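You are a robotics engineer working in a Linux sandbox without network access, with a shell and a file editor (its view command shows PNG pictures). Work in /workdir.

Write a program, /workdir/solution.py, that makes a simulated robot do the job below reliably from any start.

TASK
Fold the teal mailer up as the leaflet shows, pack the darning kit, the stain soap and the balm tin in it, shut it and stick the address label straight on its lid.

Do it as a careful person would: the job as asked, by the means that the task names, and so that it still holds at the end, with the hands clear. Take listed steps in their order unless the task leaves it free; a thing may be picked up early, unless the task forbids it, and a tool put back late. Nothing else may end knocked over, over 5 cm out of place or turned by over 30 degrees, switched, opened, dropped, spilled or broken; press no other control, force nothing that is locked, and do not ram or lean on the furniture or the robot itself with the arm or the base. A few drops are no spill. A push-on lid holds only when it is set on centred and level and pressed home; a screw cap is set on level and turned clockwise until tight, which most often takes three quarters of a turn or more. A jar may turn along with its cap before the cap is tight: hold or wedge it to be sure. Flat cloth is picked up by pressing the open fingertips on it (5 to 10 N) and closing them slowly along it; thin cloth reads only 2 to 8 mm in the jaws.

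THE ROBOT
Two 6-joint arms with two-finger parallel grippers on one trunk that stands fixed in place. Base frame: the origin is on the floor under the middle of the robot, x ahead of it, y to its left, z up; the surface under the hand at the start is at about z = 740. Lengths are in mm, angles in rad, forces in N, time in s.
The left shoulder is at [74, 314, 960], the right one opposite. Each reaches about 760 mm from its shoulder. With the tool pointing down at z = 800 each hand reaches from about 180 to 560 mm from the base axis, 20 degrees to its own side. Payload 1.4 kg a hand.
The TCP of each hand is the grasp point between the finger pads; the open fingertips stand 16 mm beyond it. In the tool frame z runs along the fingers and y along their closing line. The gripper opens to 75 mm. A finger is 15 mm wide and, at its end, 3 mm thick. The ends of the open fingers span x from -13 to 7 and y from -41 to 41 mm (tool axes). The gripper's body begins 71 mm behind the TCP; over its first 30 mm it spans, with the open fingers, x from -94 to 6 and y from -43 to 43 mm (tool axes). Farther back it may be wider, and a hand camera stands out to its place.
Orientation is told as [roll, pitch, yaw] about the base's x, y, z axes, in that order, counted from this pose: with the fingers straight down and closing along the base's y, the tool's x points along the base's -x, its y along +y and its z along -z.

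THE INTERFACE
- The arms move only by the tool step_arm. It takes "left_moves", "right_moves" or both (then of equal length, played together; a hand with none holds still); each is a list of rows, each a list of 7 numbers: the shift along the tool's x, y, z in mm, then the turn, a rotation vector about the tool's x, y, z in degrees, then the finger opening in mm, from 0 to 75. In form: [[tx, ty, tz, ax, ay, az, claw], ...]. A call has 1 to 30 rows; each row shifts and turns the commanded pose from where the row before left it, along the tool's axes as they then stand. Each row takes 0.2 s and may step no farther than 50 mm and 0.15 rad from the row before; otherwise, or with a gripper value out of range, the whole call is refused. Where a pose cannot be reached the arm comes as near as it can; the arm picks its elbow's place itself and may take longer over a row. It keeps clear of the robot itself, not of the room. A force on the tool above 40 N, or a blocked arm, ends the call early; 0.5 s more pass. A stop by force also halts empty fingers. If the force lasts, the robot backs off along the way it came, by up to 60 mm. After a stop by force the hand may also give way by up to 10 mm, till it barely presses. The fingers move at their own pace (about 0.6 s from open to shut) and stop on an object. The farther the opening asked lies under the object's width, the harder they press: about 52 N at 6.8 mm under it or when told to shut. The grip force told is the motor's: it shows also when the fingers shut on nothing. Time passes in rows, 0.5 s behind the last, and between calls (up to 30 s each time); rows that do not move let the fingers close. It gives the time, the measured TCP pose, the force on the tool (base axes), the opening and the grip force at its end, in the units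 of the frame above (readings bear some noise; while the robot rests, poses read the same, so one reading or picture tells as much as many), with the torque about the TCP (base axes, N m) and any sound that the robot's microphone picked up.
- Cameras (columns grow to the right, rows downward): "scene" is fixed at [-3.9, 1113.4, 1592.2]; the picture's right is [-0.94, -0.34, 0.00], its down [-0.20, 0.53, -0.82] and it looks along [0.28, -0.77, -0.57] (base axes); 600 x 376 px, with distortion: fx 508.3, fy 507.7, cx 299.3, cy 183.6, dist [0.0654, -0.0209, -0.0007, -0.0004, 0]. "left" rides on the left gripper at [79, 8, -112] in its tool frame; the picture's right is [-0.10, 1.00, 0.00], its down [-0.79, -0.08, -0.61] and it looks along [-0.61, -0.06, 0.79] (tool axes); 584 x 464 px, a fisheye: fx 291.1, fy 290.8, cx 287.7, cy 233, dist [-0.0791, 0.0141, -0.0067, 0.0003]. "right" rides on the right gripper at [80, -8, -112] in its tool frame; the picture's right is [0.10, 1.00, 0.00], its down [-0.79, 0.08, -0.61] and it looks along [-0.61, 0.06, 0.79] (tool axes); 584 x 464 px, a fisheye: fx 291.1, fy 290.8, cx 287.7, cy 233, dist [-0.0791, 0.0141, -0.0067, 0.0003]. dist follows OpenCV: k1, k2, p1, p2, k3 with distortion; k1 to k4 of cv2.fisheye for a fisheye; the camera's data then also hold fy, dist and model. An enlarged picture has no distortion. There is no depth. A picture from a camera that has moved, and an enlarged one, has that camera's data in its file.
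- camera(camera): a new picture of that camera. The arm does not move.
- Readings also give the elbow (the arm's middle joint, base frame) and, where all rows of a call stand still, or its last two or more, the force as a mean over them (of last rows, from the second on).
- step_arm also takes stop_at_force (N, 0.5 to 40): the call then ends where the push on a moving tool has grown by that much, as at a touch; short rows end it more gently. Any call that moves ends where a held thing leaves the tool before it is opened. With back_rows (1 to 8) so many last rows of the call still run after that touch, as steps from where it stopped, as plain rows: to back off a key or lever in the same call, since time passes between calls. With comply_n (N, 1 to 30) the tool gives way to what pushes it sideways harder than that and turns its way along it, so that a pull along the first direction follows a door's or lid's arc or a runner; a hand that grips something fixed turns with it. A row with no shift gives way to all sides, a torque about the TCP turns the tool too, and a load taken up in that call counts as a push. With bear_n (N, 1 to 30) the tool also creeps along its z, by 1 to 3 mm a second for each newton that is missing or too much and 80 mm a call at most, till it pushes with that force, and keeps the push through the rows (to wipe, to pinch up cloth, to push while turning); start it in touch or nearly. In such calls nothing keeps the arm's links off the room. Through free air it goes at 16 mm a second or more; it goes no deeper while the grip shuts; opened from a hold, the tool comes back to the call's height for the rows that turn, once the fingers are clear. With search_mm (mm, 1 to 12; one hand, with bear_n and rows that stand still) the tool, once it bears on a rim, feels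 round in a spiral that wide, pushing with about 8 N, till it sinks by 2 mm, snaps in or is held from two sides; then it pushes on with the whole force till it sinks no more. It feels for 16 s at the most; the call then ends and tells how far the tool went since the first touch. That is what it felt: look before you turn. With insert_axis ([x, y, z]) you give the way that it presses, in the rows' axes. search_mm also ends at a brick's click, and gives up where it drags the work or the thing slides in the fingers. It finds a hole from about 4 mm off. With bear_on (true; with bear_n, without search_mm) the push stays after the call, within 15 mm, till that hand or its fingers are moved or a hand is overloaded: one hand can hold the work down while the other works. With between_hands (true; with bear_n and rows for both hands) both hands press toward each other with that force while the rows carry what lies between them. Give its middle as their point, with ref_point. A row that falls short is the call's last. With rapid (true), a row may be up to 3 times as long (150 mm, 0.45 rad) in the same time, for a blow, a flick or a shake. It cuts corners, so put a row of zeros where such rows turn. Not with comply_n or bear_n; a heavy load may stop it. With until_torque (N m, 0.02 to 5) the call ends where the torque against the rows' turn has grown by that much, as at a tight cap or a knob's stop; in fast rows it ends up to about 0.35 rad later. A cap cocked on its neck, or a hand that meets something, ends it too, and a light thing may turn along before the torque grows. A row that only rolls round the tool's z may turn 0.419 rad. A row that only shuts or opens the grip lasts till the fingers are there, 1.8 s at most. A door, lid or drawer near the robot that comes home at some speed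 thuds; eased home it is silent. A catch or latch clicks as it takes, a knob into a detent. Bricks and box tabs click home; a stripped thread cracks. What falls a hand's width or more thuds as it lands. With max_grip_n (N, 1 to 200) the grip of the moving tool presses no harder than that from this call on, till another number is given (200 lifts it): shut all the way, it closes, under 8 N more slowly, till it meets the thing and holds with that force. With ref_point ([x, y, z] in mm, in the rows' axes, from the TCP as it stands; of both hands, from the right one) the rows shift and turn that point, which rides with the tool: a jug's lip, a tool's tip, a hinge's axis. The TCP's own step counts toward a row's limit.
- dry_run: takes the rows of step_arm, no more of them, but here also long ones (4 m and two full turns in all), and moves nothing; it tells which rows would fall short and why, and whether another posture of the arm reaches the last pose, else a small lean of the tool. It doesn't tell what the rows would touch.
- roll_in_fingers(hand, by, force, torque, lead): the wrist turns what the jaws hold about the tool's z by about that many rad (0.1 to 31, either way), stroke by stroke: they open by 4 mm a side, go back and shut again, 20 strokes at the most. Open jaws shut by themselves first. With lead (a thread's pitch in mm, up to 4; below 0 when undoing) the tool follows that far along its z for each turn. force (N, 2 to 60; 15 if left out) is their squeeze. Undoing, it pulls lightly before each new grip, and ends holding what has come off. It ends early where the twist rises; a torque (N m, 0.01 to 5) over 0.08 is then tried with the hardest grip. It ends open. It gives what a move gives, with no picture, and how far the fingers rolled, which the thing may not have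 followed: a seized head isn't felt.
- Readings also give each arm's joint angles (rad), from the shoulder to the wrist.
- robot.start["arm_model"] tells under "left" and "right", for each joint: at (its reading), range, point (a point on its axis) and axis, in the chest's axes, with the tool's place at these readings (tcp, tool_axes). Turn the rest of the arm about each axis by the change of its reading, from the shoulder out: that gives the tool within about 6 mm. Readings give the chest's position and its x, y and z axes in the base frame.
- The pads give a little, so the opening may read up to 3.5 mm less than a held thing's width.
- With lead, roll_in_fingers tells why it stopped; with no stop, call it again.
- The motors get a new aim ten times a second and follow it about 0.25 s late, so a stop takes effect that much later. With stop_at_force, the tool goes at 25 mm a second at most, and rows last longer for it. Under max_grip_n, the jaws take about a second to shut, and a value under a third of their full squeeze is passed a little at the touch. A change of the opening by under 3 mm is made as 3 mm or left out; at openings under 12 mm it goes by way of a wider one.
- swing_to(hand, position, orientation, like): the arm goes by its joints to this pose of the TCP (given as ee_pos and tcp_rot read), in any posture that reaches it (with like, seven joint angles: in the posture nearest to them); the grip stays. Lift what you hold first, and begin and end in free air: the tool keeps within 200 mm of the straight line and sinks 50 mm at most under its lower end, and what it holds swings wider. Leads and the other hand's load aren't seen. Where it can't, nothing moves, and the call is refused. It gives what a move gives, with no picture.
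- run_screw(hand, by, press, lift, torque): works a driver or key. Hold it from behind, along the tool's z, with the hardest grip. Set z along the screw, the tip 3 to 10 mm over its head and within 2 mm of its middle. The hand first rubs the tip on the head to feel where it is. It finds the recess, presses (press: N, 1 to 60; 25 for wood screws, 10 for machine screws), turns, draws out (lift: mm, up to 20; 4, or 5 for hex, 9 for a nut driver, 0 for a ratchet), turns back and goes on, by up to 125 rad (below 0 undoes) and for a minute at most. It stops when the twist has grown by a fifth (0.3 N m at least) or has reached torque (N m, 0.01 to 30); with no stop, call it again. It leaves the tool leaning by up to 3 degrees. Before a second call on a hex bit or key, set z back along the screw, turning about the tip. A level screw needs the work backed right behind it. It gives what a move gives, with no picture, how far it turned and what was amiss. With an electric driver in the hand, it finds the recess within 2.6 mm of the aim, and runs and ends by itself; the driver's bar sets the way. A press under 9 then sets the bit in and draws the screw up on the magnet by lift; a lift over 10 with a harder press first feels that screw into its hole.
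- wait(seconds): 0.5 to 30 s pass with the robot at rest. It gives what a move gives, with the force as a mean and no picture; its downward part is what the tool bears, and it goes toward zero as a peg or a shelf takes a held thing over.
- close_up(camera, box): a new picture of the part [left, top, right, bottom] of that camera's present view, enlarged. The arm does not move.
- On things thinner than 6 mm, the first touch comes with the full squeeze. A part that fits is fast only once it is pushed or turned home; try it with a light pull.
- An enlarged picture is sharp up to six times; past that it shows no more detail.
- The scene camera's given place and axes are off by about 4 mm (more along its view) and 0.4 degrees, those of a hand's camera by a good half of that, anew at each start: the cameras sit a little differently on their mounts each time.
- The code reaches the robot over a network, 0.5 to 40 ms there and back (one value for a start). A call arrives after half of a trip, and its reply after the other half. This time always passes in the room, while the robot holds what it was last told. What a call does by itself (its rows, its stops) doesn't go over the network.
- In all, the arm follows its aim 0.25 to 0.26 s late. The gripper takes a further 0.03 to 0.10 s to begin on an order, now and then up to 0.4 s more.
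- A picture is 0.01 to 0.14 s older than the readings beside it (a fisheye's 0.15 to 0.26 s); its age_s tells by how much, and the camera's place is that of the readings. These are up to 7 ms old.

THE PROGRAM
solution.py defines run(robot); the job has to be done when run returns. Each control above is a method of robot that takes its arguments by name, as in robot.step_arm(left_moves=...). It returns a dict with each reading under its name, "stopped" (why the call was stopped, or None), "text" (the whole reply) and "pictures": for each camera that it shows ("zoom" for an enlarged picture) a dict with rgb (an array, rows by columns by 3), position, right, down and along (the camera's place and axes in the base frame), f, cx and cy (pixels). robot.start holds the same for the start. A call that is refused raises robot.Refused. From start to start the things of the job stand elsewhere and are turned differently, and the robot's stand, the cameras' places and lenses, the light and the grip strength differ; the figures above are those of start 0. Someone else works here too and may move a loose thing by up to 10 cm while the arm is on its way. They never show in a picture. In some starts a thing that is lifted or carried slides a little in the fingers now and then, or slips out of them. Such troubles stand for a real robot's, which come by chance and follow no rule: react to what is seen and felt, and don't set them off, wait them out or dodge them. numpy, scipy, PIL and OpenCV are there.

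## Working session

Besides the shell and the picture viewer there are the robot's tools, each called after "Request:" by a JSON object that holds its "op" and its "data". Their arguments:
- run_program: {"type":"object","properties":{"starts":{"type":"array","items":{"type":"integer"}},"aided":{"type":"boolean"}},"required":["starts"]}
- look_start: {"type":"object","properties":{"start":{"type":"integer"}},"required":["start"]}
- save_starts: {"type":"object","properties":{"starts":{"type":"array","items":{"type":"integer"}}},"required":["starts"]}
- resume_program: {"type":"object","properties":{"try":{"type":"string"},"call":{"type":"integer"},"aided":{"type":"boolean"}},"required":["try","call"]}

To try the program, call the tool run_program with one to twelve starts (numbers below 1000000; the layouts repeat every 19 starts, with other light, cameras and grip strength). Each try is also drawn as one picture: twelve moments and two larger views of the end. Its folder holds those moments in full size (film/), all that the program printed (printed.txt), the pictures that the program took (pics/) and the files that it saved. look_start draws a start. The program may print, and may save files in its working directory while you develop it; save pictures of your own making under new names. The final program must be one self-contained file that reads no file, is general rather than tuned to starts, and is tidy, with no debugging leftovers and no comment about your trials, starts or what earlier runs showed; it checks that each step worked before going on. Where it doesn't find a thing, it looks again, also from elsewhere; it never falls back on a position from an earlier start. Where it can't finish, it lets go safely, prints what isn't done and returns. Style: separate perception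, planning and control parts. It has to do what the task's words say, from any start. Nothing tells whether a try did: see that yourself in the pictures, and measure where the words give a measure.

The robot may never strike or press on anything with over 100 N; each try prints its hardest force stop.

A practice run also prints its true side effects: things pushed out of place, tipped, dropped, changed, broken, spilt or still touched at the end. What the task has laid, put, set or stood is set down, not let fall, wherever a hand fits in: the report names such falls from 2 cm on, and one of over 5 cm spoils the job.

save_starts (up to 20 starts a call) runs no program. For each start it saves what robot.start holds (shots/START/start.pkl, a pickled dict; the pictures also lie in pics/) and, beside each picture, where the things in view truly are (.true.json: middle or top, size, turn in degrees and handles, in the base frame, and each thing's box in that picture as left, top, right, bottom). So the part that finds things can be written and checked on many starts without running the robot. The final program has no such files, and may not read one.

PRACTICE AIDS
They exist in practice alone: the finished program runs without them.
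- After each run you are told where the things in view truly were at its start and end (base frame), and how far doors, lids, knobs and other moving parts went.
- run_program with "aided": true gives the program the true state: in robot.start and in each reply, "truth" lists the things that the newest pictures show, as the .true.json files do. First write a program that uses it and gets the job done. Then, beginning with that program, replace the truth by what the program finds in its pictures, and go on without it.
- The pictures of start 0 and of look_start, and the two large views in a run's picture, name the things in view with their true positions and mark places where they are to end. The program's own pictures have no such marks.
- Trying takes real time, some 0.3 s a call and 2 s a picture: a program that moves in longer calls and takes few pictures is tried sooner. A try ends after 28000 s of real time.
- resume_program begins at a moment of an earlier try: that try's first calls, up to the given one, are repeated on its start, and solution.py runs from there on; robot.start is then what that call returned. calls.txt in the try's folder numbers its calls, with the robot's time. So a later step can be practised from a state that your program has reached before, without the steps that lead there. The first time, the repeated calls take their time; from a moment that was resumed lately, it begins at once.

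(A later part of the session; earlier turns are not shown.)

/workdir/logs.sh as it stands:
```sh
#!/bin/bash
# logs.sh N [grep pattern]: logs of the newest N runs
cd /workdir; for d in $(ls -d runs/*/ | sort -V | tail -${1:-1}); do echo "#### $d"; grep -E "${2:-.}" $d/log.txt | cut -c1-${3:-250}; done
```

Request:
{"op": "run_program", "data": {"starts": [0,3,4,5,6,7], "aided": true}}

```text
start 0: the program ran to its end; ended at 838 s after 383 calls; force stops 0; side effects: none; picture: runs/105_start0/film.png
truly, at the start (base frame, mm): teal mailer middle [302.0, 48.0, 741.0], turned -87.0 degrees; darning kit middle [521.0, 262.0, 748.0], turned 8.0 degrees; teal mailer inside top [306.0, 48.0, 743.0], turned -87.0 degrees; stain soap middle [571.0, 349.0, 748.0], turned -33.0 degrees; balm tin middle [439.0, 378.0, 748.0], turned -126.0 degrees; address label middle [393.0, -392.0, 815.0], turned -81.0 degrees; teal mailer right outer wall middle [308.0, -89.0, 741.0], turned to 0.0 degrees (shut 90.0, open 0.0); teal mailer right front ear middle [211.0, -85.0, 741.0], turned to -0.0 degrees (shut 90.0, open 0.0); teal mailer right wall top middle [310.0, -127.0, 741.0], turned to 0.0 degrees (shut 90.0, open 0.0); teal mailer front wall middle [204.0, 43.0, 741.0], turned to 0.0 degrees (shut 90.0, open 0.0); teal mailer right inner wall middle [311.0, -163.0, 741.0], turned to 0.0 degrees (shut 90.0, open 0.0); teal mailer right back ear middle [404.0, -76.0, 741.0], turned to 0.0 degrees (shut 90.0, open 0.0); teal mailer back wall middle [400.0, 53.0, 741.0], turned to -0.0 degrees (shut 90.0, open 0.0); teal mailer left front ear middle [199.0, 172.0, 741.0], turned to -0.0 degrees (shut 90.0, open 0.0); teal mailer left outer wall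 middle [295.0, 185.0, 741.0], turned to 0.0 degrees (shut 90.0, open 0.0); teal mailer right lid wing middle [502.0, -60.0, 741.0], turned to 0.0 degrees (shut 90.0, open 0.0)
truly, at the end (base frame, mm): teal mailer middle [411.0, 33.0, 741.0], turned -94.0 degrees; address label middle [394.0, -392.0, 815.0], turned -82.0 degrees; teal mailer lid middle [411.0, 33.0, 807.0], turned to 91.3 degrees (shut 90.0, open 0.0); teal mailer left wall top middle [418.0, 133.0, 810.0], turned to 84.1 degrees (shut 90.0, open 0.0); teal mailer right wall top middle [403.0, -67.0, 810.0], turned to 88.8 degrees (shut 90.0, open 0.0); teal mailer front wall middle [347.0, 37.0, 775.0], turned to 89.4 degrees (shut 90.0, open 0.0); teal mailer tuck flap middle [350.0, 37.0, 774.0], turned to 88.3 degrees (shut 90.0, open 0.0); teal mailer left lid wing middle [417.0, 108.0, 788.0], turned to 130.2 degrees (shut 90.0, open 0.0); teal mailer right lid wing middle [405.0, -53.0, 782.0], turned to 103.2 degrees (shut 90.0, open 0.0); teal mailer left outer wall middle [419.0, 136.0, 776.0], turned to 89.6 degrees (shut 90.0, open 0.0); teal mailer left inner wall middle [418.0, 129.0, 777.0], turned to 95.2 degrees (shut 90.0, open 0.0); teal mailer back wall middle [474.0, 28.0, 776.0], turned to 90.8 degrees (shut 90.0, open 0.0); teal mailer right inner wall middle [404.0, -64.0, 776.0], turned to 90.6 degrees (shut 90.0, open 0.0); teal mailer right outer wall middle [403.0, -71.0, 776.0], turned to 89.6 degrees (shut 90.0, open 0.0); mailer leaflet middle [820.0, 40.0, 873.0], turned -84.0 degrees; label feeder middle [430.0, -386.0, 777.0], turned -81.0 degrees
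truly, parts that move: teal mailer right outer wall turns from 90 (shut) to 0 (open) degrees: 0 at the start, -0.1 to 90.3 on the way, 89.6 at the end; teal mailer right front ear turns from 90 (shut) to 0 (open) degrees: -0 at the start, -0 to 154.4 on the way, 89.6 at the end; teal mailer right wall top turns from 90 (shut) to 0 (open) degrees: 0 at the start, 0 to 98.2 on the way, 88.8 at the end; teal mailer front wall turns from 90 (shut) to 0 (open) degrees: 0 at the start, 0 to 89.5 on the way, 89.4 at the end; teal mailer right inner wall turns from 90 (shut) to 0 (open) degrees: 0 at the start, 0 to 111 on the way, 90.6 at the end; teal mailer right back ear turns from 90 (shut) to 0 (open) degrees: 0 at the start, -76.9 to 147.6 on the way, 89.6 at the end; teal mailer back wall turns from 90 (shut) to 0 (open) degrees: -0 at the start, -0 to 161.8 on the way, 90.8 at the end; teal mailer left front ear turns from 90 (shut) to 0 (open) degrees: -0 at the start, -0 to 159.8 on the way, 89.6 at the end

start 3: the program ran to its end; ended at 144 s after 84 calls; force stops 0; side effects: none; picture: runs/105_start3/film.png
truly, at the start (base frame, mm): teal mailer middle [234.0, -29.0, 741.0], turned -102.0 degrees; darning kit middle [418.0, 192.0, 748.0], turned -132.0 degrees; teal mailer inside top [238.0, -30.0, 743.0], turned -102.0 degrees; stain soap middle [255.0, 275.0, 748.0], turned -137.0 degrees; balm tin middle [379.0, 354.0, 748.0], turned 83.0 degrees; address label middle [465.0, -410.0, 815.0], turned -82.0 degrees; teal mailer back wall middle [331.0, -49.0, 741.0], turned to -0.0 degrees (shut 90.0, open 0.0); teal mailer left inner wall middle [278.0, 178.0, 741.0], turned to 0.0 degrees (shut 90.0, open 0.0); teal mailer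 right outer wall middle [206.0, -163.0, 741.0], turned to 0.0 degrees (shut 90.0, open 0.0); teal mailer left wall top middle [270.0, 142.0, 741.0], turned to 0.0 degrees (shut 90.0, open 0.0); teal mailer right back ear middle [303.0, -175.0, 741.0], turned to 0.0 degrees (shut 90.0, open 0.0); teal mailer front wall middle [139.0, -9.0, 741.0], turned to 0.0 degrees (shut 90.0, open 0.0); teal mailer right wall top middle [198.0, -200.0, 741.0], turned to 0.0 degrees (shut 90.0, open 0.0); teal mailer left outer wall middle [263.0, 106.0, 741.0], turned to 0.0 degrees (shut 90.0, open 0.0); teal mailer lid middle [425.0, -69.0, 741.0], turned to -0.0 degrees (shut 90.0, open 0.0); teal mailer left back ear middle [356.0, 77.0, 741.0], turned to 0.0 degrees (shut 90.0, open 0.0)
truly, at the end (base frame, mm): teal mailer middle [234.0, -29.0, 741.0], turned -102.0 degrees; darning kit middle [473.0, 439.0, 748.0], turned -162.0 degrees; teal mailer inside top [238.0, -30.0, 743.0], turned -102.0 degrees; stain soap middle [377.0, 508.0, 748.0], turned -147.0 degrees; balm tin middle [379.0, 354.0, 748.0], turned 83.0 degrees; address label middle [465.0, -410.0, 815.0], turned -82.0 degrees; teal mailer left back ear middle [356.0, 77.0, 741.0], turned to 0.0 degrees (shut 90.0, open 0.0); teal mailer right back ear middle [303.0, -175.0, 741.0], turned to 0.0 degrees (shut 90.0, open 0.0); teal mailer left wall top middle [270.0, 142.0, 741.0], turned to 0.0 degrees (shut 90.0, open 0.0); teal mailer right wall top middle [198.0, -200.0, 741.0], turned to 0.0 degrees (shut 90.0, open 0.0); teal mailer left outer wall middle [263.0, 106.0, 741.0], turned to 0.0 degrees (shut 90.0, open 0.0); teal mailer left inner wall middle [278.0, 178.0, 741.0], turned to 0.0 degrees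 (shut 90.0, open 0.0); teal mailer right outer wall middle [206.0, -163.0, 741.0], turned to 0.0 degrees (shut 90.0, open 0.0); teal mailer right inner wall middle [191.0, -236.0, 741.0], turned to 0.0 degrees (shut 90.0, open 0.0); teal mailer left lid wing middle [450.0, 46.0, 741.0], turned to 0.0 degrees (shut 90.0, open 0.0); teal mailer right lid wing middle [401.0, -184.0, 741.0], turned to 0.0 degrees (shut 90.0, open 0.0)
truly, parts that move: teal mailer back wall turns from 90 (shut) to 0 (open) degrees: -0 at the start, -0 to -0 on the way, -0 at the end; teal mailer left inner wall turns from 90 (shut) to 0 (open) degrees: 0 at the start, 0 to 0 on the way, 0 at the end; teal mailer right outer wall turns from 90 (shut) to 0 (open) degrees: 0 at the start, 0 to 0 on the way, 0 at the end; teal mailer left wall top turns from 90 (shut) to 0 (open) degrees: 0 at the start, 0 to 0 on the way, 0 at the end; teal mailer right back ear turns from 90 (shut) to 0 (open) degrees: 0 at the start, 0 to 0 on the way, 0 at the end; teal mailer front wall turns from 90 (shut) to 0 (open) degrees: 0 at the start, 0 to 0 on the way, 0 at the end; teal mailer right wall top turns from 90 (shut) to 0 (open) degrees: 0 at the start, 0 to 0 on the way, 0 at the end; teal mailer left outer wall turns from 90 (shut) to 0 (open) degrees: 0 at the start, 0 to 0 on the way, 0 at the end

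start 4: the program ran to its end; ended at 1 s after 4 calls; force stops 0; side effects: none; picture: runs/105_start4/film.png
truly, at the start (base frame, mm): teal mailer middle [416.0, 38.0, 741.0], turned -67.0 degrees; darning kit middle [591.0, 381.0, 748.0], turned -79.0 degrees; teal mailer inside top [420.0, 40.0, 743.0], turned -67.0 degrees; stain soap middle [446.0, 438.0, 748.0], turned -119.0 degrees; balm tin middle [291.0, 355.0, 748.0], turned 161.0 degrees; address label middle [555.0, -268.0, 815.0], turned -75.0 degrees; teal mailer front wall middle [326.0, 0.0, 741.0], turned to 0.0 degrees (shut 90.0, open 0.0); teal mailer left front ear middle [277.0, 119.0, 741.0], turned to -0.0 degrees (shut 90.0, open 0.0); teal mailer right front ear middle [377.0, -118.0, 741.0], turned to -0.0 degrees (shut 90.0, open 0.0); teal mailer left inner wall middle [333.0, 233.0, 741.0], turned to 0.0 degrees (shut 90.0, open 0.0); teal mailer left wall top middle [348.0, 199.0, 741.0], turned to 0.0 degrees (shut 90.0, open 0.0); teal mailer left outer wall middle [362.0, 165.0, 741.0], turned to 0.0 degrees (shut 90.0, open 0.0); teal mailer right outer wall middle [469.0, -88.0, 741.0], turned to 0.0 degrees (shut 90.0, open 0.0); teal mailer left back ear middle [455.0, 195.0, 741.0], turned to 0.0 degrees (shut 90.0, open 0.0); teal mailer right wall top middle [484.0, -123.0, 741.0], turned to 0.0 degrees (shut 90.0, open 0.0); teal mailer back wall middle [506.0, 77.0, 741.0], turned to -0.0 degrees (shut 90.0, open 0.0)
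truly, at the end (base frame, mm): teal mailer middle [416.0, 38.0, 741.0], turned -67.0 degrees; darning kit middle [591.0, 381.0, 748.0], turned -79.0 degrees; teal mailer inside top [420.0, 40.0, 743.0], turned -67.0 degrees; stain soap middle [446.0, 438.0, 748.0], turned -119.0 degrees; balm tin middle [291.0, 355.0, 748.0], turned 161.0 degrees; address label middle [555.0, -268.0, 815.0], turned -75.0 degrees; teal mailer front wall middle [326.0, 0.0, 741.0], turned to 0.0 degrees (shut 90.0, open 0.0); teal mailer left front ear middle [277.0, 119.0, 741.0], turned to -0.0 degrees (shut 90.0, open 0.0); teal mailer right front ear middle [377.0, -118.0, 741.0], turned to -0.0 degrees (shut 90.0, open 0.0); teal mailer left inner wall middle [333.0, 233.0, 741.0], turned to 0.0 degrees (shut 90.0, open 0.0); teal mailer left wall top middle [348.0, 199.0, 741.0], turned to 0.0 degrees (shut 90.0, open 0.0); teal mailer left outer wall middle [362.0, 165.0, 741.0], turned to 0.0 degrees (shut 90.0, open 0.0); teal mailer right outer wall middle [469.0, -88.0, 741.0], turned to 0.0 degrees (shut 90.0, open 0.0); teal mailer left back ear middle [455.0, 195.0, 741.0], turned to 0.0 degrees (shut 90.0, open 0.0); teal mailer right wall top middle [484.0, -123.0, 741.0], turned to 0.0 degrees (shut 90.0, open 0.0); teal mailer back wall middle [506.0, 77.0, 741.0], turned to -0.0 degrees (shut 90.0, open 0.0)
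truly, parts that move: teal mailer front wall turns from 90 (shut) to 0 (open) degrees: 0 at the start, 0 to 0 on the way, 0 at the end; teal mailer left front ear turns from 90 (shut) to 0 (open) degrees: -0 at the start, -0 to -0 on the way, -0 at the end; teal mailer right front ear turns from 90 (shut) to 0 (open) degrees: -0 at the start, -0 to -0 on the way, -0 at the end; teal mailer left inner wall turns from 90 (shut) to 0 (open) degrees: 0 at the start, 0 to 0 on the way, 0 at the end; teal mailer left wall top turns from 90 (shut) to 0 (open) degrees: 0 at the start, 0 to 0 on the way, 0 at the end; teal mailer left outer wall turns from 90 (shut) to 0 (open) degrees: 0 at the start, 0 to 0 on the way, 0 at the end; teal mailer right outer wall turns from 90 (shut) to 0 (open) degrees: 0 at the start, 0 to 0 on the way, 0 at the end; teal mailer left back ear turns from 90 (shut) to 0 (open) degrees: 0 at the start, 0 to 0 on the way, 0 at the end

start 5: the program ran to its end; ended at 163 s after 95 calls; force stops 0; side effects: none; picture: runs/105_start5/film.png
truly, at the start (base frame, mm): teal mailer middle [240.0, -27.0, 741.0], turned -94.0 degrees; darning kit middle [262.0, 427.0, 748.0], turned 163.0 degrees; teal mailer inside top [244.0, -27.0, 743.0], turned -94.0 degrees; stain soap middle [458.0, 244.0, 748.0], turned 19.0 degrees; balm tin middle [577.0, 145.0, 748.0], turned -99.0 degrees; address label middle [425.0, -346.0, 815.0], turned -104.0 degrees; teal mailer left inner wall middle [256.0, 184.0, 741.0], turned to 0.0 degrees (shut 90.0, open 0.0); teal mailer left back ear middle [346.0, 94.0, 741.0], turned to 0.0 degrees (shut 90.0, open 0.0); teal mailer left wall top middle [253.0, 148.0, 741.0], turned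 to 0.0 degrees (shut 90.0, open 0.0); teal mailer left outer wall middle [250.0, 110.0, 741.0], turned to 0.0 degrees (shut 90.0, open 0.0); teal mailer left lid wing middle [444.0, 75.0, 741.0], turned to 0.0 degrees (shut 90.0, open 0.0); teal mailer back wall middle [338.0, -34.0, 741.0], turned to -0.0 degrees (shut 90.0, open 0.0); teal mailer right outer wall middle [229.0, -164.0, 741.0], turned to 0.0 degrees (shut 90.0, open 0.0); teal mailer right back ear middle [326.0, -162.0, 741.0], turned to 0.0 degrees (shut 90.0, open 0.0); teal mailer front wall middle [142.0, -19.0, 741.0], turned to 0.0 degrees (shut 90.0, open 0.0); teal mailer right wall top middle [226.0, -201.0, 741.0], turned to 0.0 degrees (shut 90.0, open 0.0)
truly, at the end (base frame, mm): teal mailer middle [240.0, -27.0, 741.0], turned -94.0 degrees; darning kit middle [262.0, 427.0, 748.0], turned 163.0 degrees; teal mailer inside top [244.0, -27.0, 743.0], turned -94.0 degrees; stain soap middle [421.0, 536.0, 748.0], turned 33.0 degrees; balm tin middle [471.0, 437.0, 748.0], turned -90.0 degrees; address label middle [425.0, -346.0, 815.0], turned -104.0 degrees; teal mailer left back ear middle [346.0, 94.0, 741.0], turned to 0.0 degrees (shut 90.0, open 0.0); teal mailer right back ear middle [326.0, -162.0, 741.0], turned to 0.0 degrees (shut 90.0, open 0.0); teal mailer right wall top middle [226.0, -201.0, 741.0], turned to 0.0 degrees (shut 90.0, open 0.0); teal mailer left wall top middle [253.0, 148.0, 741.0], turned to 0.0 degrees (shut 90.0, open 0.0); teal mailer right outer wall middle [229.0, -164.0, 741.0], turned to 0.0 degrees (shut 90.0, open 0.0); teal mailer left outer wall middle [250.0, 110.0, 741.0], turned to 0.0 degrees (shut 90.0, open 0.0); teal mailer right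 inner wall middle [224.0, -238.0, 741.0], turned to 0.0 degrees (shut 90.0, open 0.0); teal mailer left inner wall middle [256.0, 184.0, 741.0], turned to 0.0 degrees (shut 90.0, open 0.0); teal mailer left lid wing middle [444.0, 75.0, 741.0], turned to 0.0 degrees (shut 90.0, open 0.0); teal mailer right lid wing middle [426.0, -159.0, 741.0], turned to 0.0 degrees (shut 90.0, open 0.0)
truly, parts that move: teal mailer left inner wall turns from 90 (shut) to 0 (open) degrees: 0 at the start, 0 to 0 on the way, 0 at the end; teal mailer left back ear turns from 90 (shut) to 0 (open) degrees: 0 at the start, 0 to 0 on the way, 0 at the end; teal mailer left wall top turns from 90 (shut) to 0 (open) degrees: 0 at the start, 0 to 0 on the way, 0 at the end; teal mailer left outer wall turns from 90 (shut) to 0 (open) degrees: 0 at the start, 0 to 0 on the way, 0 at the end; teal mailer left lid wing turns from 90 (shut) to 0 (open) degrees: 0 at the start, 0 to 0 on the way, 0 at the end; teal mailer back wall turns from 90 (shut) to 0 (open) degrees: -0 at the start, -0 to -0 on the way, -0 at the end; teal mailer right outer wall turns from 90 (shut) to 0 (open) degrees: 0 at the start, 0 to 0 on the way, 0 at the end; teal mailer right back ear turns from 90 (shut) to 0 (open) degrees: 0 at the start, 0 to 0 on the way, 0 at the end

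start 6: the program ran to its end; ended at 489 s after 227 calls; force stops 0; side effects: care parcel left side is still touched; care parcel left inner is still touched; care parcel front is still touched; picture: runs/105_start6/film.png
truly, at the start (base frame, mm): teal mailer middle [407.0, 39.0, 741.0], turned -109.0 degrees; darning kit middle [587.0, 355.0, 748.0], turned -155.0 degrees; teal mailer inside top [411.0, 38.0, 743.0], turned -109.0 degrees; stain soap middle [350.0, 295.0, 748.0], turned 171.0 degrees; balm tin middle [472.0, 412.0, 748.0], turned 39.0 degrees; address label middle [462.0, -426.0, 815.0], turned -117.0 degrees; teal mailer left front ear middle [359.0, 192.0, 741.0], turned to -0.0 degrees (shut 90.0, open 0.0); teal mailer left inner wall middle [478.0, 239.0, 741.0], turned to 0.0 degrees (shut 90.0, open 0.0); teal mailer left wall top middle [465.0, 204.0, 741.0], turned to 0.0 degrees (shut 90.0, open 0.0); teal mailer left outer wall middle [453.0, 169.0, 741.0], turned to 0.0 degrees (shut 90.0, open 0.0); label feeder middle [496.0, -443.0, 777.0], turned -117.0 degrees; teal mailer front wall middle [315.0, 71.0, 741.0], turned to 0.0 degrees (shut 90.0, open 0.0); teal mailer left back ear middle [541.0, 128.0, 741.0], turned to 0.0 degrees (shut 90.0, open 0.0); teal mailer right inner wall middle [337.0, -161.0, 741.0], turned to 0.0 degrees (shut 90.0, open 0.0); teal mailer right wall top middle [350.0, -126.0, 741.0], turned to 0.0 degrees (shut 90.0, open 0.0); teal mailer right outer wall middle [362.0, -91.0, 741.0], turned to 0.0 degrees (shut 90.0, open 0.0)
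truly, at the end (base frame, mm): teal mailer middle [395.0, 58.0, 742.0], turned -82.0 degrees; darning kit middle [587.0, 355.0, 748.0], turned -155.0 degrees; teal mailer inside top [399.0, 58.0, 743.0], turned -82.0 degrees; stain soap middle [443.0, 507.0, 748.0], turned -152.0 degrees; balm tin middle [472.0, 412.0, 748.0], turned 39.0 degrees; address label middle [462.0, -426.0, 815.0], turned -117.0 degrees; teal mailer left front ear middle [344.0, 152.0, 776.0], turned to 89.9 degrees (shut 90.0, open 0.0); teal mailer right wall top middle [409.0, -42.0, 810.0], turned to 89.9 degrees (shut 90.0, open 0.0); teal mailer left outer wall middle [381.0, 160.0, 776.0], turned to 90.3 degrees (shut 90.0, open 0.0); teal mailer left inner wall middle [381.0, 154.0, 778.0], turned to 99.9 degrees (shut 90.0, open 0.0); teal mailer right inner wall middle [408.0, -38.0, 776.0], turned to 89.5 degrees (shut 90.0, open 0.0); teal mailer right outer wall middle [409.0, -45.0, 776.0], turned to 89.6 degrees (shut 90.0, open 0.0); teal mailer right front ear middle [372.0, -46.0, 776.0], turned to 89.6 degrees (shut 90.0, open 0.0); teal mailer left wall top middle [381.0, 156.0, 811.0], turned to 80.5 degrees (shut 90.0, open 0.0); teal mailer right lid wing middle [479.0, -49.0, 873.0], turned to 0.0 degrees (shut 90.0, open 0.0); teal mailer front wall middle [330.0, 49.0, 776.0], turned to 86.8 degrees (shut 90.0, open 0.0)
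truly, parts that move: teal mailer left front ear turns from 90 (shut) to 0 (open) degrees: -0 at the start, -0 to 155.8 on the way, 89.9 at the end; teal mailer left inner wall turns from 90 (shut) to 0 (open) degrees: 0 at the start, 0 to 112.3 on the way, 99.9 at the end; teal mailer left wall top turns from 90 (shut) to 0 (open) degrees: 0 at the start, 0 to 84.2 on the way, 80.5 at the end; teal mailer left outer wall turns from 90 (shut) to 0 (open) degrees: 0 at the start, -0.2 to 90.4 on the way, 90.3 at the end; teal mailer front wall turns from 90 (shut) to 0 (open) degrees: 0 at the start, 0 to 86.8 on the way, 86.8 at the end; teal mailer left back ear turns from 90 (shut) to 0 (open) degrees: 0 at the start, -76.9 to 143.9 on the way, 89.9 at the end; teal mailer right inner wall turns from 90 (shut) to 0 (open) degrees: 0 at the start, 0 to 106.1 on the way, 89.5 at the end; teal mailer right wall top turns from 90 (shut) to 0 (open) degrees: 0 at the start, -0.1 to 98 on the way, 89.9 at the end

start 7: the program ran to its end; ended at 485 s after 218 calls; force stops 0; side effects: care parcel left side is still touched; care parcel left inner is still touched; picture: runs/105_start7/film.png
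truly, at the start (base frame, mm): teal mailer middle [406.0, 30.0, 741.0], turned -70.0 degrees; darning kit middle [538.0, 412.0, 748.0], turned -142.0 degrees; teal mailer inside top [409.0, 32.0, 743.0], turned -70.0 degrees; stain soap middle [440.0, 423.0, 748.0], turned -103.0 degrees; balm tin middle [676.0, 329.0, 748.0], turned 122.0 degrees; address label middle [544.0, -217.0, 815.0], turned -110.0 degrees; teal mailer front wall middle [313.0, -2.0, 741.0], turned to 0.0 degrees (shut 90.0, open 0.0); teal mailer right front ear middle [357.0, -123.0, 741.0], turned to -0.0 degrees (shut 90.0, open 0.0); teal mailer left front ear middle [271.0, 119.0, 741.0], turned to -0.0 degrees (shut 90.0, open 0.0); teal mailer left inner wall middle [335.0, 230.0, 741.0], turned to 0.0 degrees (shut 90.0, open 0.0); teal mailer left wall top middle [347.0, 195.0, 741.0], turned to 0.0 degrees (shut 90.0, open 0.0); teal mailer right outer wall middle [451.0, -99.0, 741.0], turned to 0.0 degrees (shut 90.0, open 0.0); teal mailer left outer wall middle [360.0, 160.0, 741.0], turned to 0.0 degrees (shut 90.0, open 0.0); teal mailer right wall top middle [464.0, -134.0, 741.0], turned to 0.0 degrees (shut 90.0, open 0.0); teal mailer left back ear middle [454.0, 184.0, 741.0], turned to 0.0 degrees (shut 90.0, open 0.0); teal mailer right inner wall middle [476.0, -169.0, 741.0], turned to 0.0 degrees (shut 90.0, open 0.0)
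truly, at the end (base frame, mm): teal mailer middle [402.0, 129.0, 742.0], turned -82.0 degrees; darning kit middle [538.0, 412.0, 748.0], turned -142.0 degrees; stain soap middle [440.0, 423.0, 748.0], turned -103.0 degrees; balm tin middle [371.0, 591.0, 748.0], turned 159.0 degrees; address label middle [545.0, -213.0, 815.0], turned -113.0 degrees; teal mailer right front ear middle [380.0, 25.0, 775.0], turned to 89.6 degrees (shut 90.0, open 0.0); teal mailer left front ear middle [353.0, 224.0, 775.0], turned to 89.6 degrees (shut 90.0, open 0.0); teal mailer right inner wall middle [415.0, 34.0, 777.0], turned to 99.5 degrees (shut 90.0, open 0.0); teal mailer right outer wall middle [416.0, 27.0, 776.0], turned to 89.7 degrees (shut 90.0, open 0.0); teal mailer left inner wall middle [389.0, 225.0, 776.0], turned to 92.8 degrees (shut 90.0, open 0.0); teal mailer left outer wall middle [388.0, 232.0, 776.0], turned to 89.6 degrees (shut 90.0, open 0.0); teal mailer left wall top middle [389.0, 228.0, 810.0], turned to 87.6 degrees (shut 90.0, open 0.0); teal mailer right wall top middle [416.0, 30.0, 810.0], turned to 79.8 degrees (shut 90.0, open 0.0); teal mailer right back ear middle [451.0, 35.0, 775.0], turned to 89.6 degrees (shut 90.0, open 0.0); teal mailer front wall middle [338.0, 120.0, 775.0], turned to 88.7 degrees (shut 90.0, open 0.0); teal mailer left lid wing middle [449.0, 254.0, 873.0], turned to 7.1 degrees (shut 90.0, open 0.0)
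truly, parts that move: teal mailer front wall turns from 90 (shut) to 0 (open) degrees: 0 at the start, 0 to 88.7 on the way, 88.7 at the end; teal mailer right front ear turns from 90 (shut) to 0 (open) degrees: -0 at the start, -0 to 154.9 on the way, 89.6 at the end; teal mailer left front ear turns from 90 (shut) to 0 (open) degrees: -0 at the start, -0 to 155 on the way, 89.6 at the end; teal mailer left inner wall turns from 90 (shut) to 0 (open) degrees: 0 at the start, 0 to 111.3 on the way, 92.8 at the end; teal mailer left wall top turns from 90 (shut) to 0 (open) degrees: 0 at the start, 0 to 88.4 on the way, 87.6 at the end; teal mailer right outer wall turns from 90 (shut) to 0 (open) degrees: 0 at the start, -2.6 to 90.3 on the way, 89.7 at the end; teal mailer left outer wall turns from 90 (shut) to 0 (open) degrees: 0 at the start, -0.2 to 90.3 on the way, 89.6 at the end; teal mailer right wall top turns from 90 (shut) to 0 (open) degrees: 0 at the start, 0 to 98.2 on the way, 79.8 at the end
```

```bash
cd /workdir; ./logs.sh 6 'FAIL|STOP|heard|calib|far|pinch|weak|label' 260; grep '^==' runs/105_start0/log.txt | cut -c1-150
```

```text
#### runs/105_start0/
calib 21 worst [0.9 0.9 1. ] gauge [-1.8  3.4  0.5] -0
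far 112 label [ 1.6  3.6 -0.5] -0 | [-0.9 -0.7  0. ] -0 | [-3.7 -1.2  0. ] -59 | [-2.5  1.8  0. ] 2
   weak c88 v1 sup 0.92 [1.  1.4 0.3]
   weak c100 v1 sup 0.93 [0.7 1.2 0.2]
   weak c116 v1 sup 0.94 [0.6 1.1 0.3]
  pinch right 3.2 True
  pinch left 8.5 True
    heard: click, click _move:42<lock_wall:2164<_run_code:88<_run_module_as_main:203
  pinch left 8.8 True
  pinch right 15.5 False
  pinch right 8.7 True
    heard: click, click _move:42<lock_wall:2164<_run_code:88<_run_module_as_main:203
   STOP call 268 stopped in row 6 (left hand): the held thing left the tool; the commanded pose is now the measured one [] _move:42<take:2236<pack_item:2341<pack:2358<_run_code:88<_run_module_a
  pinch left 8.7 True
   STOP call 308 stopped in row 9 (right hand): the held thing left the tool; the commanded pose is now the measured one [] _move:42<follow:1839<twist:2383<crease_tuck:2395<_run_code:88<_run_mod
   STOP call 352 stopped in row 3 (left hand): the held thing left the tool; the commanded pose is now the measured one [] _move:42<shut_lid:2435<_run_code:88<_run_module_as_main:203
== 19 stick_label call 364 t=810 TRUE 409,36,-4 t0 F89 B91 L91 T88 lfe90 lbe90 lw130 lo90 lt84 li95
  label c367 misfit 0.5 (array([-0.5,  0.2,  0. ]), array([0., 0., 0.]), array([ 389., -385.,  815.]), np.float64(8.4)) true [(array([ 389., -389.,  816.]), np.float64(8.7), 0)] fit_solid:56<find_label:2459<pick_label:
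  label c369 misfit 0.3 (array([ 2.1, -2.2,  0. ]), array([0. , 0. , 0.3]), array([ 392., -387.,  815.]), np.float64(8.8)) true [(array([ 389., -389.,  816.]), np.float64(8.7), 0)] fit_solid:56<pick_label:2469<stick_label
  fit39 c374 v1 sup 0.96 n252 err [-0.4 -2.2 -0.4] -0  14<inspect:1895<stick_label:2494<_ru
   STOP call 376  ['right hand out of reach, approached as far as the arm can: row 5 (row 5: the arm would meet the other arm; short by 6.0 mm and 0.0 rad)'] _move:42<stick_label:2498<_run_code:88<_run_module_as_main:203
   STOP call 377  ['right hand out of reach, approached as far as the arm can: row 1 (row 1: the arm would meet the other arm; short by 6.0 mm and 0.0 rad)'] _move:42<stick_label:2498<_run_code:88<_run_module_as_main:203
   STOP call 378  ['right hand out of reach, approached as far as the arm can: row 1 (row 1: the arm would meet the other arm; short by 6.0 mm and 0.0 rad)'] _move:42<stick_label:2498<_run_code:88<_run_module_as_main:203
   STOP call 379  ['right hand out of reach, approached as far as the arm can: row 1 (row 1: the arm would meet the other arm; short by 6.0 mm and 0.0 rad)'] _move:42<stick_label:2498<_run_code:88<_run_module_as_main:203
   STOP call 380  ['right hand out of reach, approached as far as the arm can: row 1 (row 1: the arm would meet the other arm; short by 6.0 mm and 0.0 rad)'] _move:42<stick_label:2498<_run_code:88<_run_module_as_main:203
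FAIL Stopped('the right hand was stopped on its way') [('stick_label', 2498), ('go', 1764), ('_move', 42), ('move', 1761)] call 380 TRUE 409,36,-4 t0 F89 B91 L91 T88 lfe90 lw130 lo90 lt84 li95 rt89 ri91
#### runs/105_start3/
calib 21 worst [0.8 0.9 0.9] gauge [-0.2 -4.5  0.5] 0
far 186 label [-1.4  0.8 -0.5] -0 | [1.6 2.1 0. ] -0 | [ 0.5 -1.   0. ] -89 | [ 1.3 -0.4  0. ] -1
   STOP call 81  ["right hand out of reach, approached as far as the arm can: row 2 (row 2: the arm would meet the robot's body; short by 13.0 mm and 0.0 rad)"] _move:42<drag_blank:1996<_run_code:88<_run_module_as_main:203
FAIL Stopped('the left and right hand was stopped on its way') [('drag_blank', 1996), ('_move', 42), ('move', 1761)] call 81 TRUE 233,-33,-12 t0 
#### runs/105_start4/
FAIL Refused('75.1 is not a number from 0 to 75') [('survey', 1972), ('calibrate', 1938), ('rest', 1832), ('travel', 1825), ('swing', 1778), ('play', 1727), ('send', 1706), ('call', 2565), ('call', 68), ('_answer', 54)] call 0 TRUE 416,38,23 t0 
#### runs/105_start5/
calib 20 worst [0.9 0.9 0.9] gauge [-4.9 -3.   0.5] -0
far 158 label [ 0.3  3.1 -0.5] -1 | [3.7 1.1 0. ] 1 | [-0.1  1.   0. ] -70 | [-1.4  1.6  0. ] 1
   STOP call 91  ["right hand out of reach, approached as far as the arm can: row 1 (row 1: the arm would meet the robot's body; short by 4.0 mm and 0.017 rad)"] _move:42<drag_blank:1998<_run_code:88<_run_module_as_main:203
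   STOP call 92  ["right hand out of reach, approached as far as the arm can: row 1 (row 1: the arm would meet the robot's body; short by 14.0 mm and 0.07 rad)"] _move:42<drag_blank:1998<_run_code:88<_run_module_as_main:203
FAIL Stopped('the left and right hand was stopped on its way') [('drag_blank', 1998), ('_move', 42), ('move', 1761)] call 92 TRUE 235,-30,-4 t0 
#### runs/105_start6/
calib 21 worst [0.9 0.9 1.2] gauge [-0.7 -6.5  0.5] -0
far 74 label [ 1.6  0.8 -0.5] 1 | [2.6 0.6 0. ] 1 | [-0.7  1.9  0. ] -39 | [1.9 2.7 0. ] 1
   weak c92 v1 sup 0.93 [0.9 1.  0.3]
   weak c104 v1 sup 0.89 [0.7 1.1 0.2]
   weak c120 v1 sup 0.94 [0.6 1.1 0.3]
  pinch right 2.9 True
   STOP call 161 stopped in row 1 (left hand): the held thing left the tool; the commanded pose is now the measured one [] _move:42<lock_wall:2163<_run_code:88<_run_module_as_main:203
    heard: click, click _move:42<lock_wall:2168<_run_code:88<_run_module_as_main:203
  pinch left 9.0 True
   weak c207 v1 sup 0.96 [0.5 1.  0.3]
  pinch right 8.5 True
    heard: click, click _move:42<lock_wall:2164<_run_code:88<_run_module_as_main:203
   STOP call 224  ['right hand out of reach, approached as far as the arm can: row 6 (row 6: the arm would meet the other arm; short by 28.0 mm and 0.0 rad)'] _move:42<lock_wall:2169<_run_code:88<_run_module_as_main:203
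FAIL Stopped('the right hand was stopped on its way') [('lock_wall', 2169), ('go', 1764), ('_move', 42), ('move', 1761)] call 224 TRUE 392,52,8 t0 lfe90 lbe90 lo90 lt80 li100 rfe90 rbe90 ro90 rt90 ri90
#### runs/105_start7/
calib 21 worst [0.8 0.8 1. ] gauge [2.1 0.2 0.5] -0
far 98 label [ 0.6  3.  -0.5] 1 | [ 1.4 -0.9  0. ] 1 | [-0.4  0.5  0. ] 64 | [ 0.4 -3.7  0. ] 0
   weak c88 v1 sup 0.93 [1.  0.9 0.3]
   weak c100 v1 sup 0.92 [0.7 1.  0.2]
  pinch right 3.2 True
    heard: click, click _move:42<lock_wall:2164<_run_code:88<_run_module_as_main:203
  pinch left 8.8 True
   weak c200 v1 sup 0.95 [0.4 1.  0.3]
  pinch right 8.6 True
    heard: click, click _move:42<lock_wall:2164<_run_code:88<_run_module_as_main:203
FAIL Trouble('the right hand cannot reach [407.  33. 848.]') [('lock_wall', 2166), ('go', 1764), ('_move', 42), ('move', 1760), ('rows_through', 1679)] call 215 TRUE 405,130,8 t0 lfe90 lbe90 lo90 lt88 li93 rfe90 rbe90 ro90 rt80 ri100
== 0 survey call 0 t=0 TRUE 302,48,3 t0 
== 1 make_room call 53 t=89 TRUE 300,51,3 t0 
== 2 drag_blank call 65 t=117 TRUE 300,51,3 t0 
== 3 grip_lid call 75 t=136 TRUE 295,23,4 t0 
== 4 crease_back_wall call 96 t=177 TRUE 299,17,-1 t0 B82 L8 lw6
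== 5 raise_front_wall call 113 t=226 TRUE 400,-2,27 t0 B104 lbe-44 lw5
== 6 fold_ears('left',) call 126 t=265 TRUE 415,7,-5 t0 F85 B91 rbe-34
== 7 raise_flap('left',) call 141 t=311 TRUE 417,4,-7 t0 F84 lfe95 lbe87 lw6
== 8 roll_wall('left',) call 150 t=329 TRUE 409,-4,-9 t0 F86 B82 lw9 rbe-34
== 9 lock_wall('left',) call 156 t=346 TRUE 410,-5,-9 t0 F86 lfe90 lbe90 lw9 lo90 lt69 li111
== 10 change_hands call 166 t=364 TRUE 410,-5,-9 t0 F87 lfe90 lbe90 lw9 lo90 lt87 li92
== 11 fold_ears('right',) call 176 t=383 TRUE 425,49,7 t0 F87 B88 lfe90 lbe90 lw9 lo90 lt86 li95
== 12 raise_flap('right',) call 191 t=428 TRUE 425,51,7 t0 F87 lfe90 lbe90 lo90 lt86 li95
== 13 roll_wall('right',) call 200 t=446 TRUE 426,53,8 t1 F87 B88 lfe90 lbe90 lw9 lo90 lt86 li94
== 14 lock_wall('right',) call 208 t=466 TRUE 426,55,8 t0 lfe90 lbe90 lo90 lt86 li95 rfe90 rbe90 ro90 rt69 ri111
== 15 pack call 218 t=484 TRUE 426,55,8 t0 lfe90 lbe90 lo90 lt86 li95 rfe90 ro90 rt89 ri90
== 16 crease_tuck call 286 t=626 TRUE 400,92,-11 t0 F89 lw9 lt85 rfe90 ro90 rt89 ri90
== 17 fold_wings call 316 t=686 TRUE 418,10,-2 t0 F90 B89 lfe90 lbe90 lw9 lo90 lt85 li95 ri90
== 18 shut_lid call 344 t=760 TRUE 408,20,-2 t0 B90 T46 lw103 lt84 rbe90 rw172 ro90 rt89 ri91
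== 19 stick_label call 364 t=810 TRUE 409,36,-4 t0 F89 B91 L91 T88 lfe90 lbe90 lw130 lo90 lt84 li95
```

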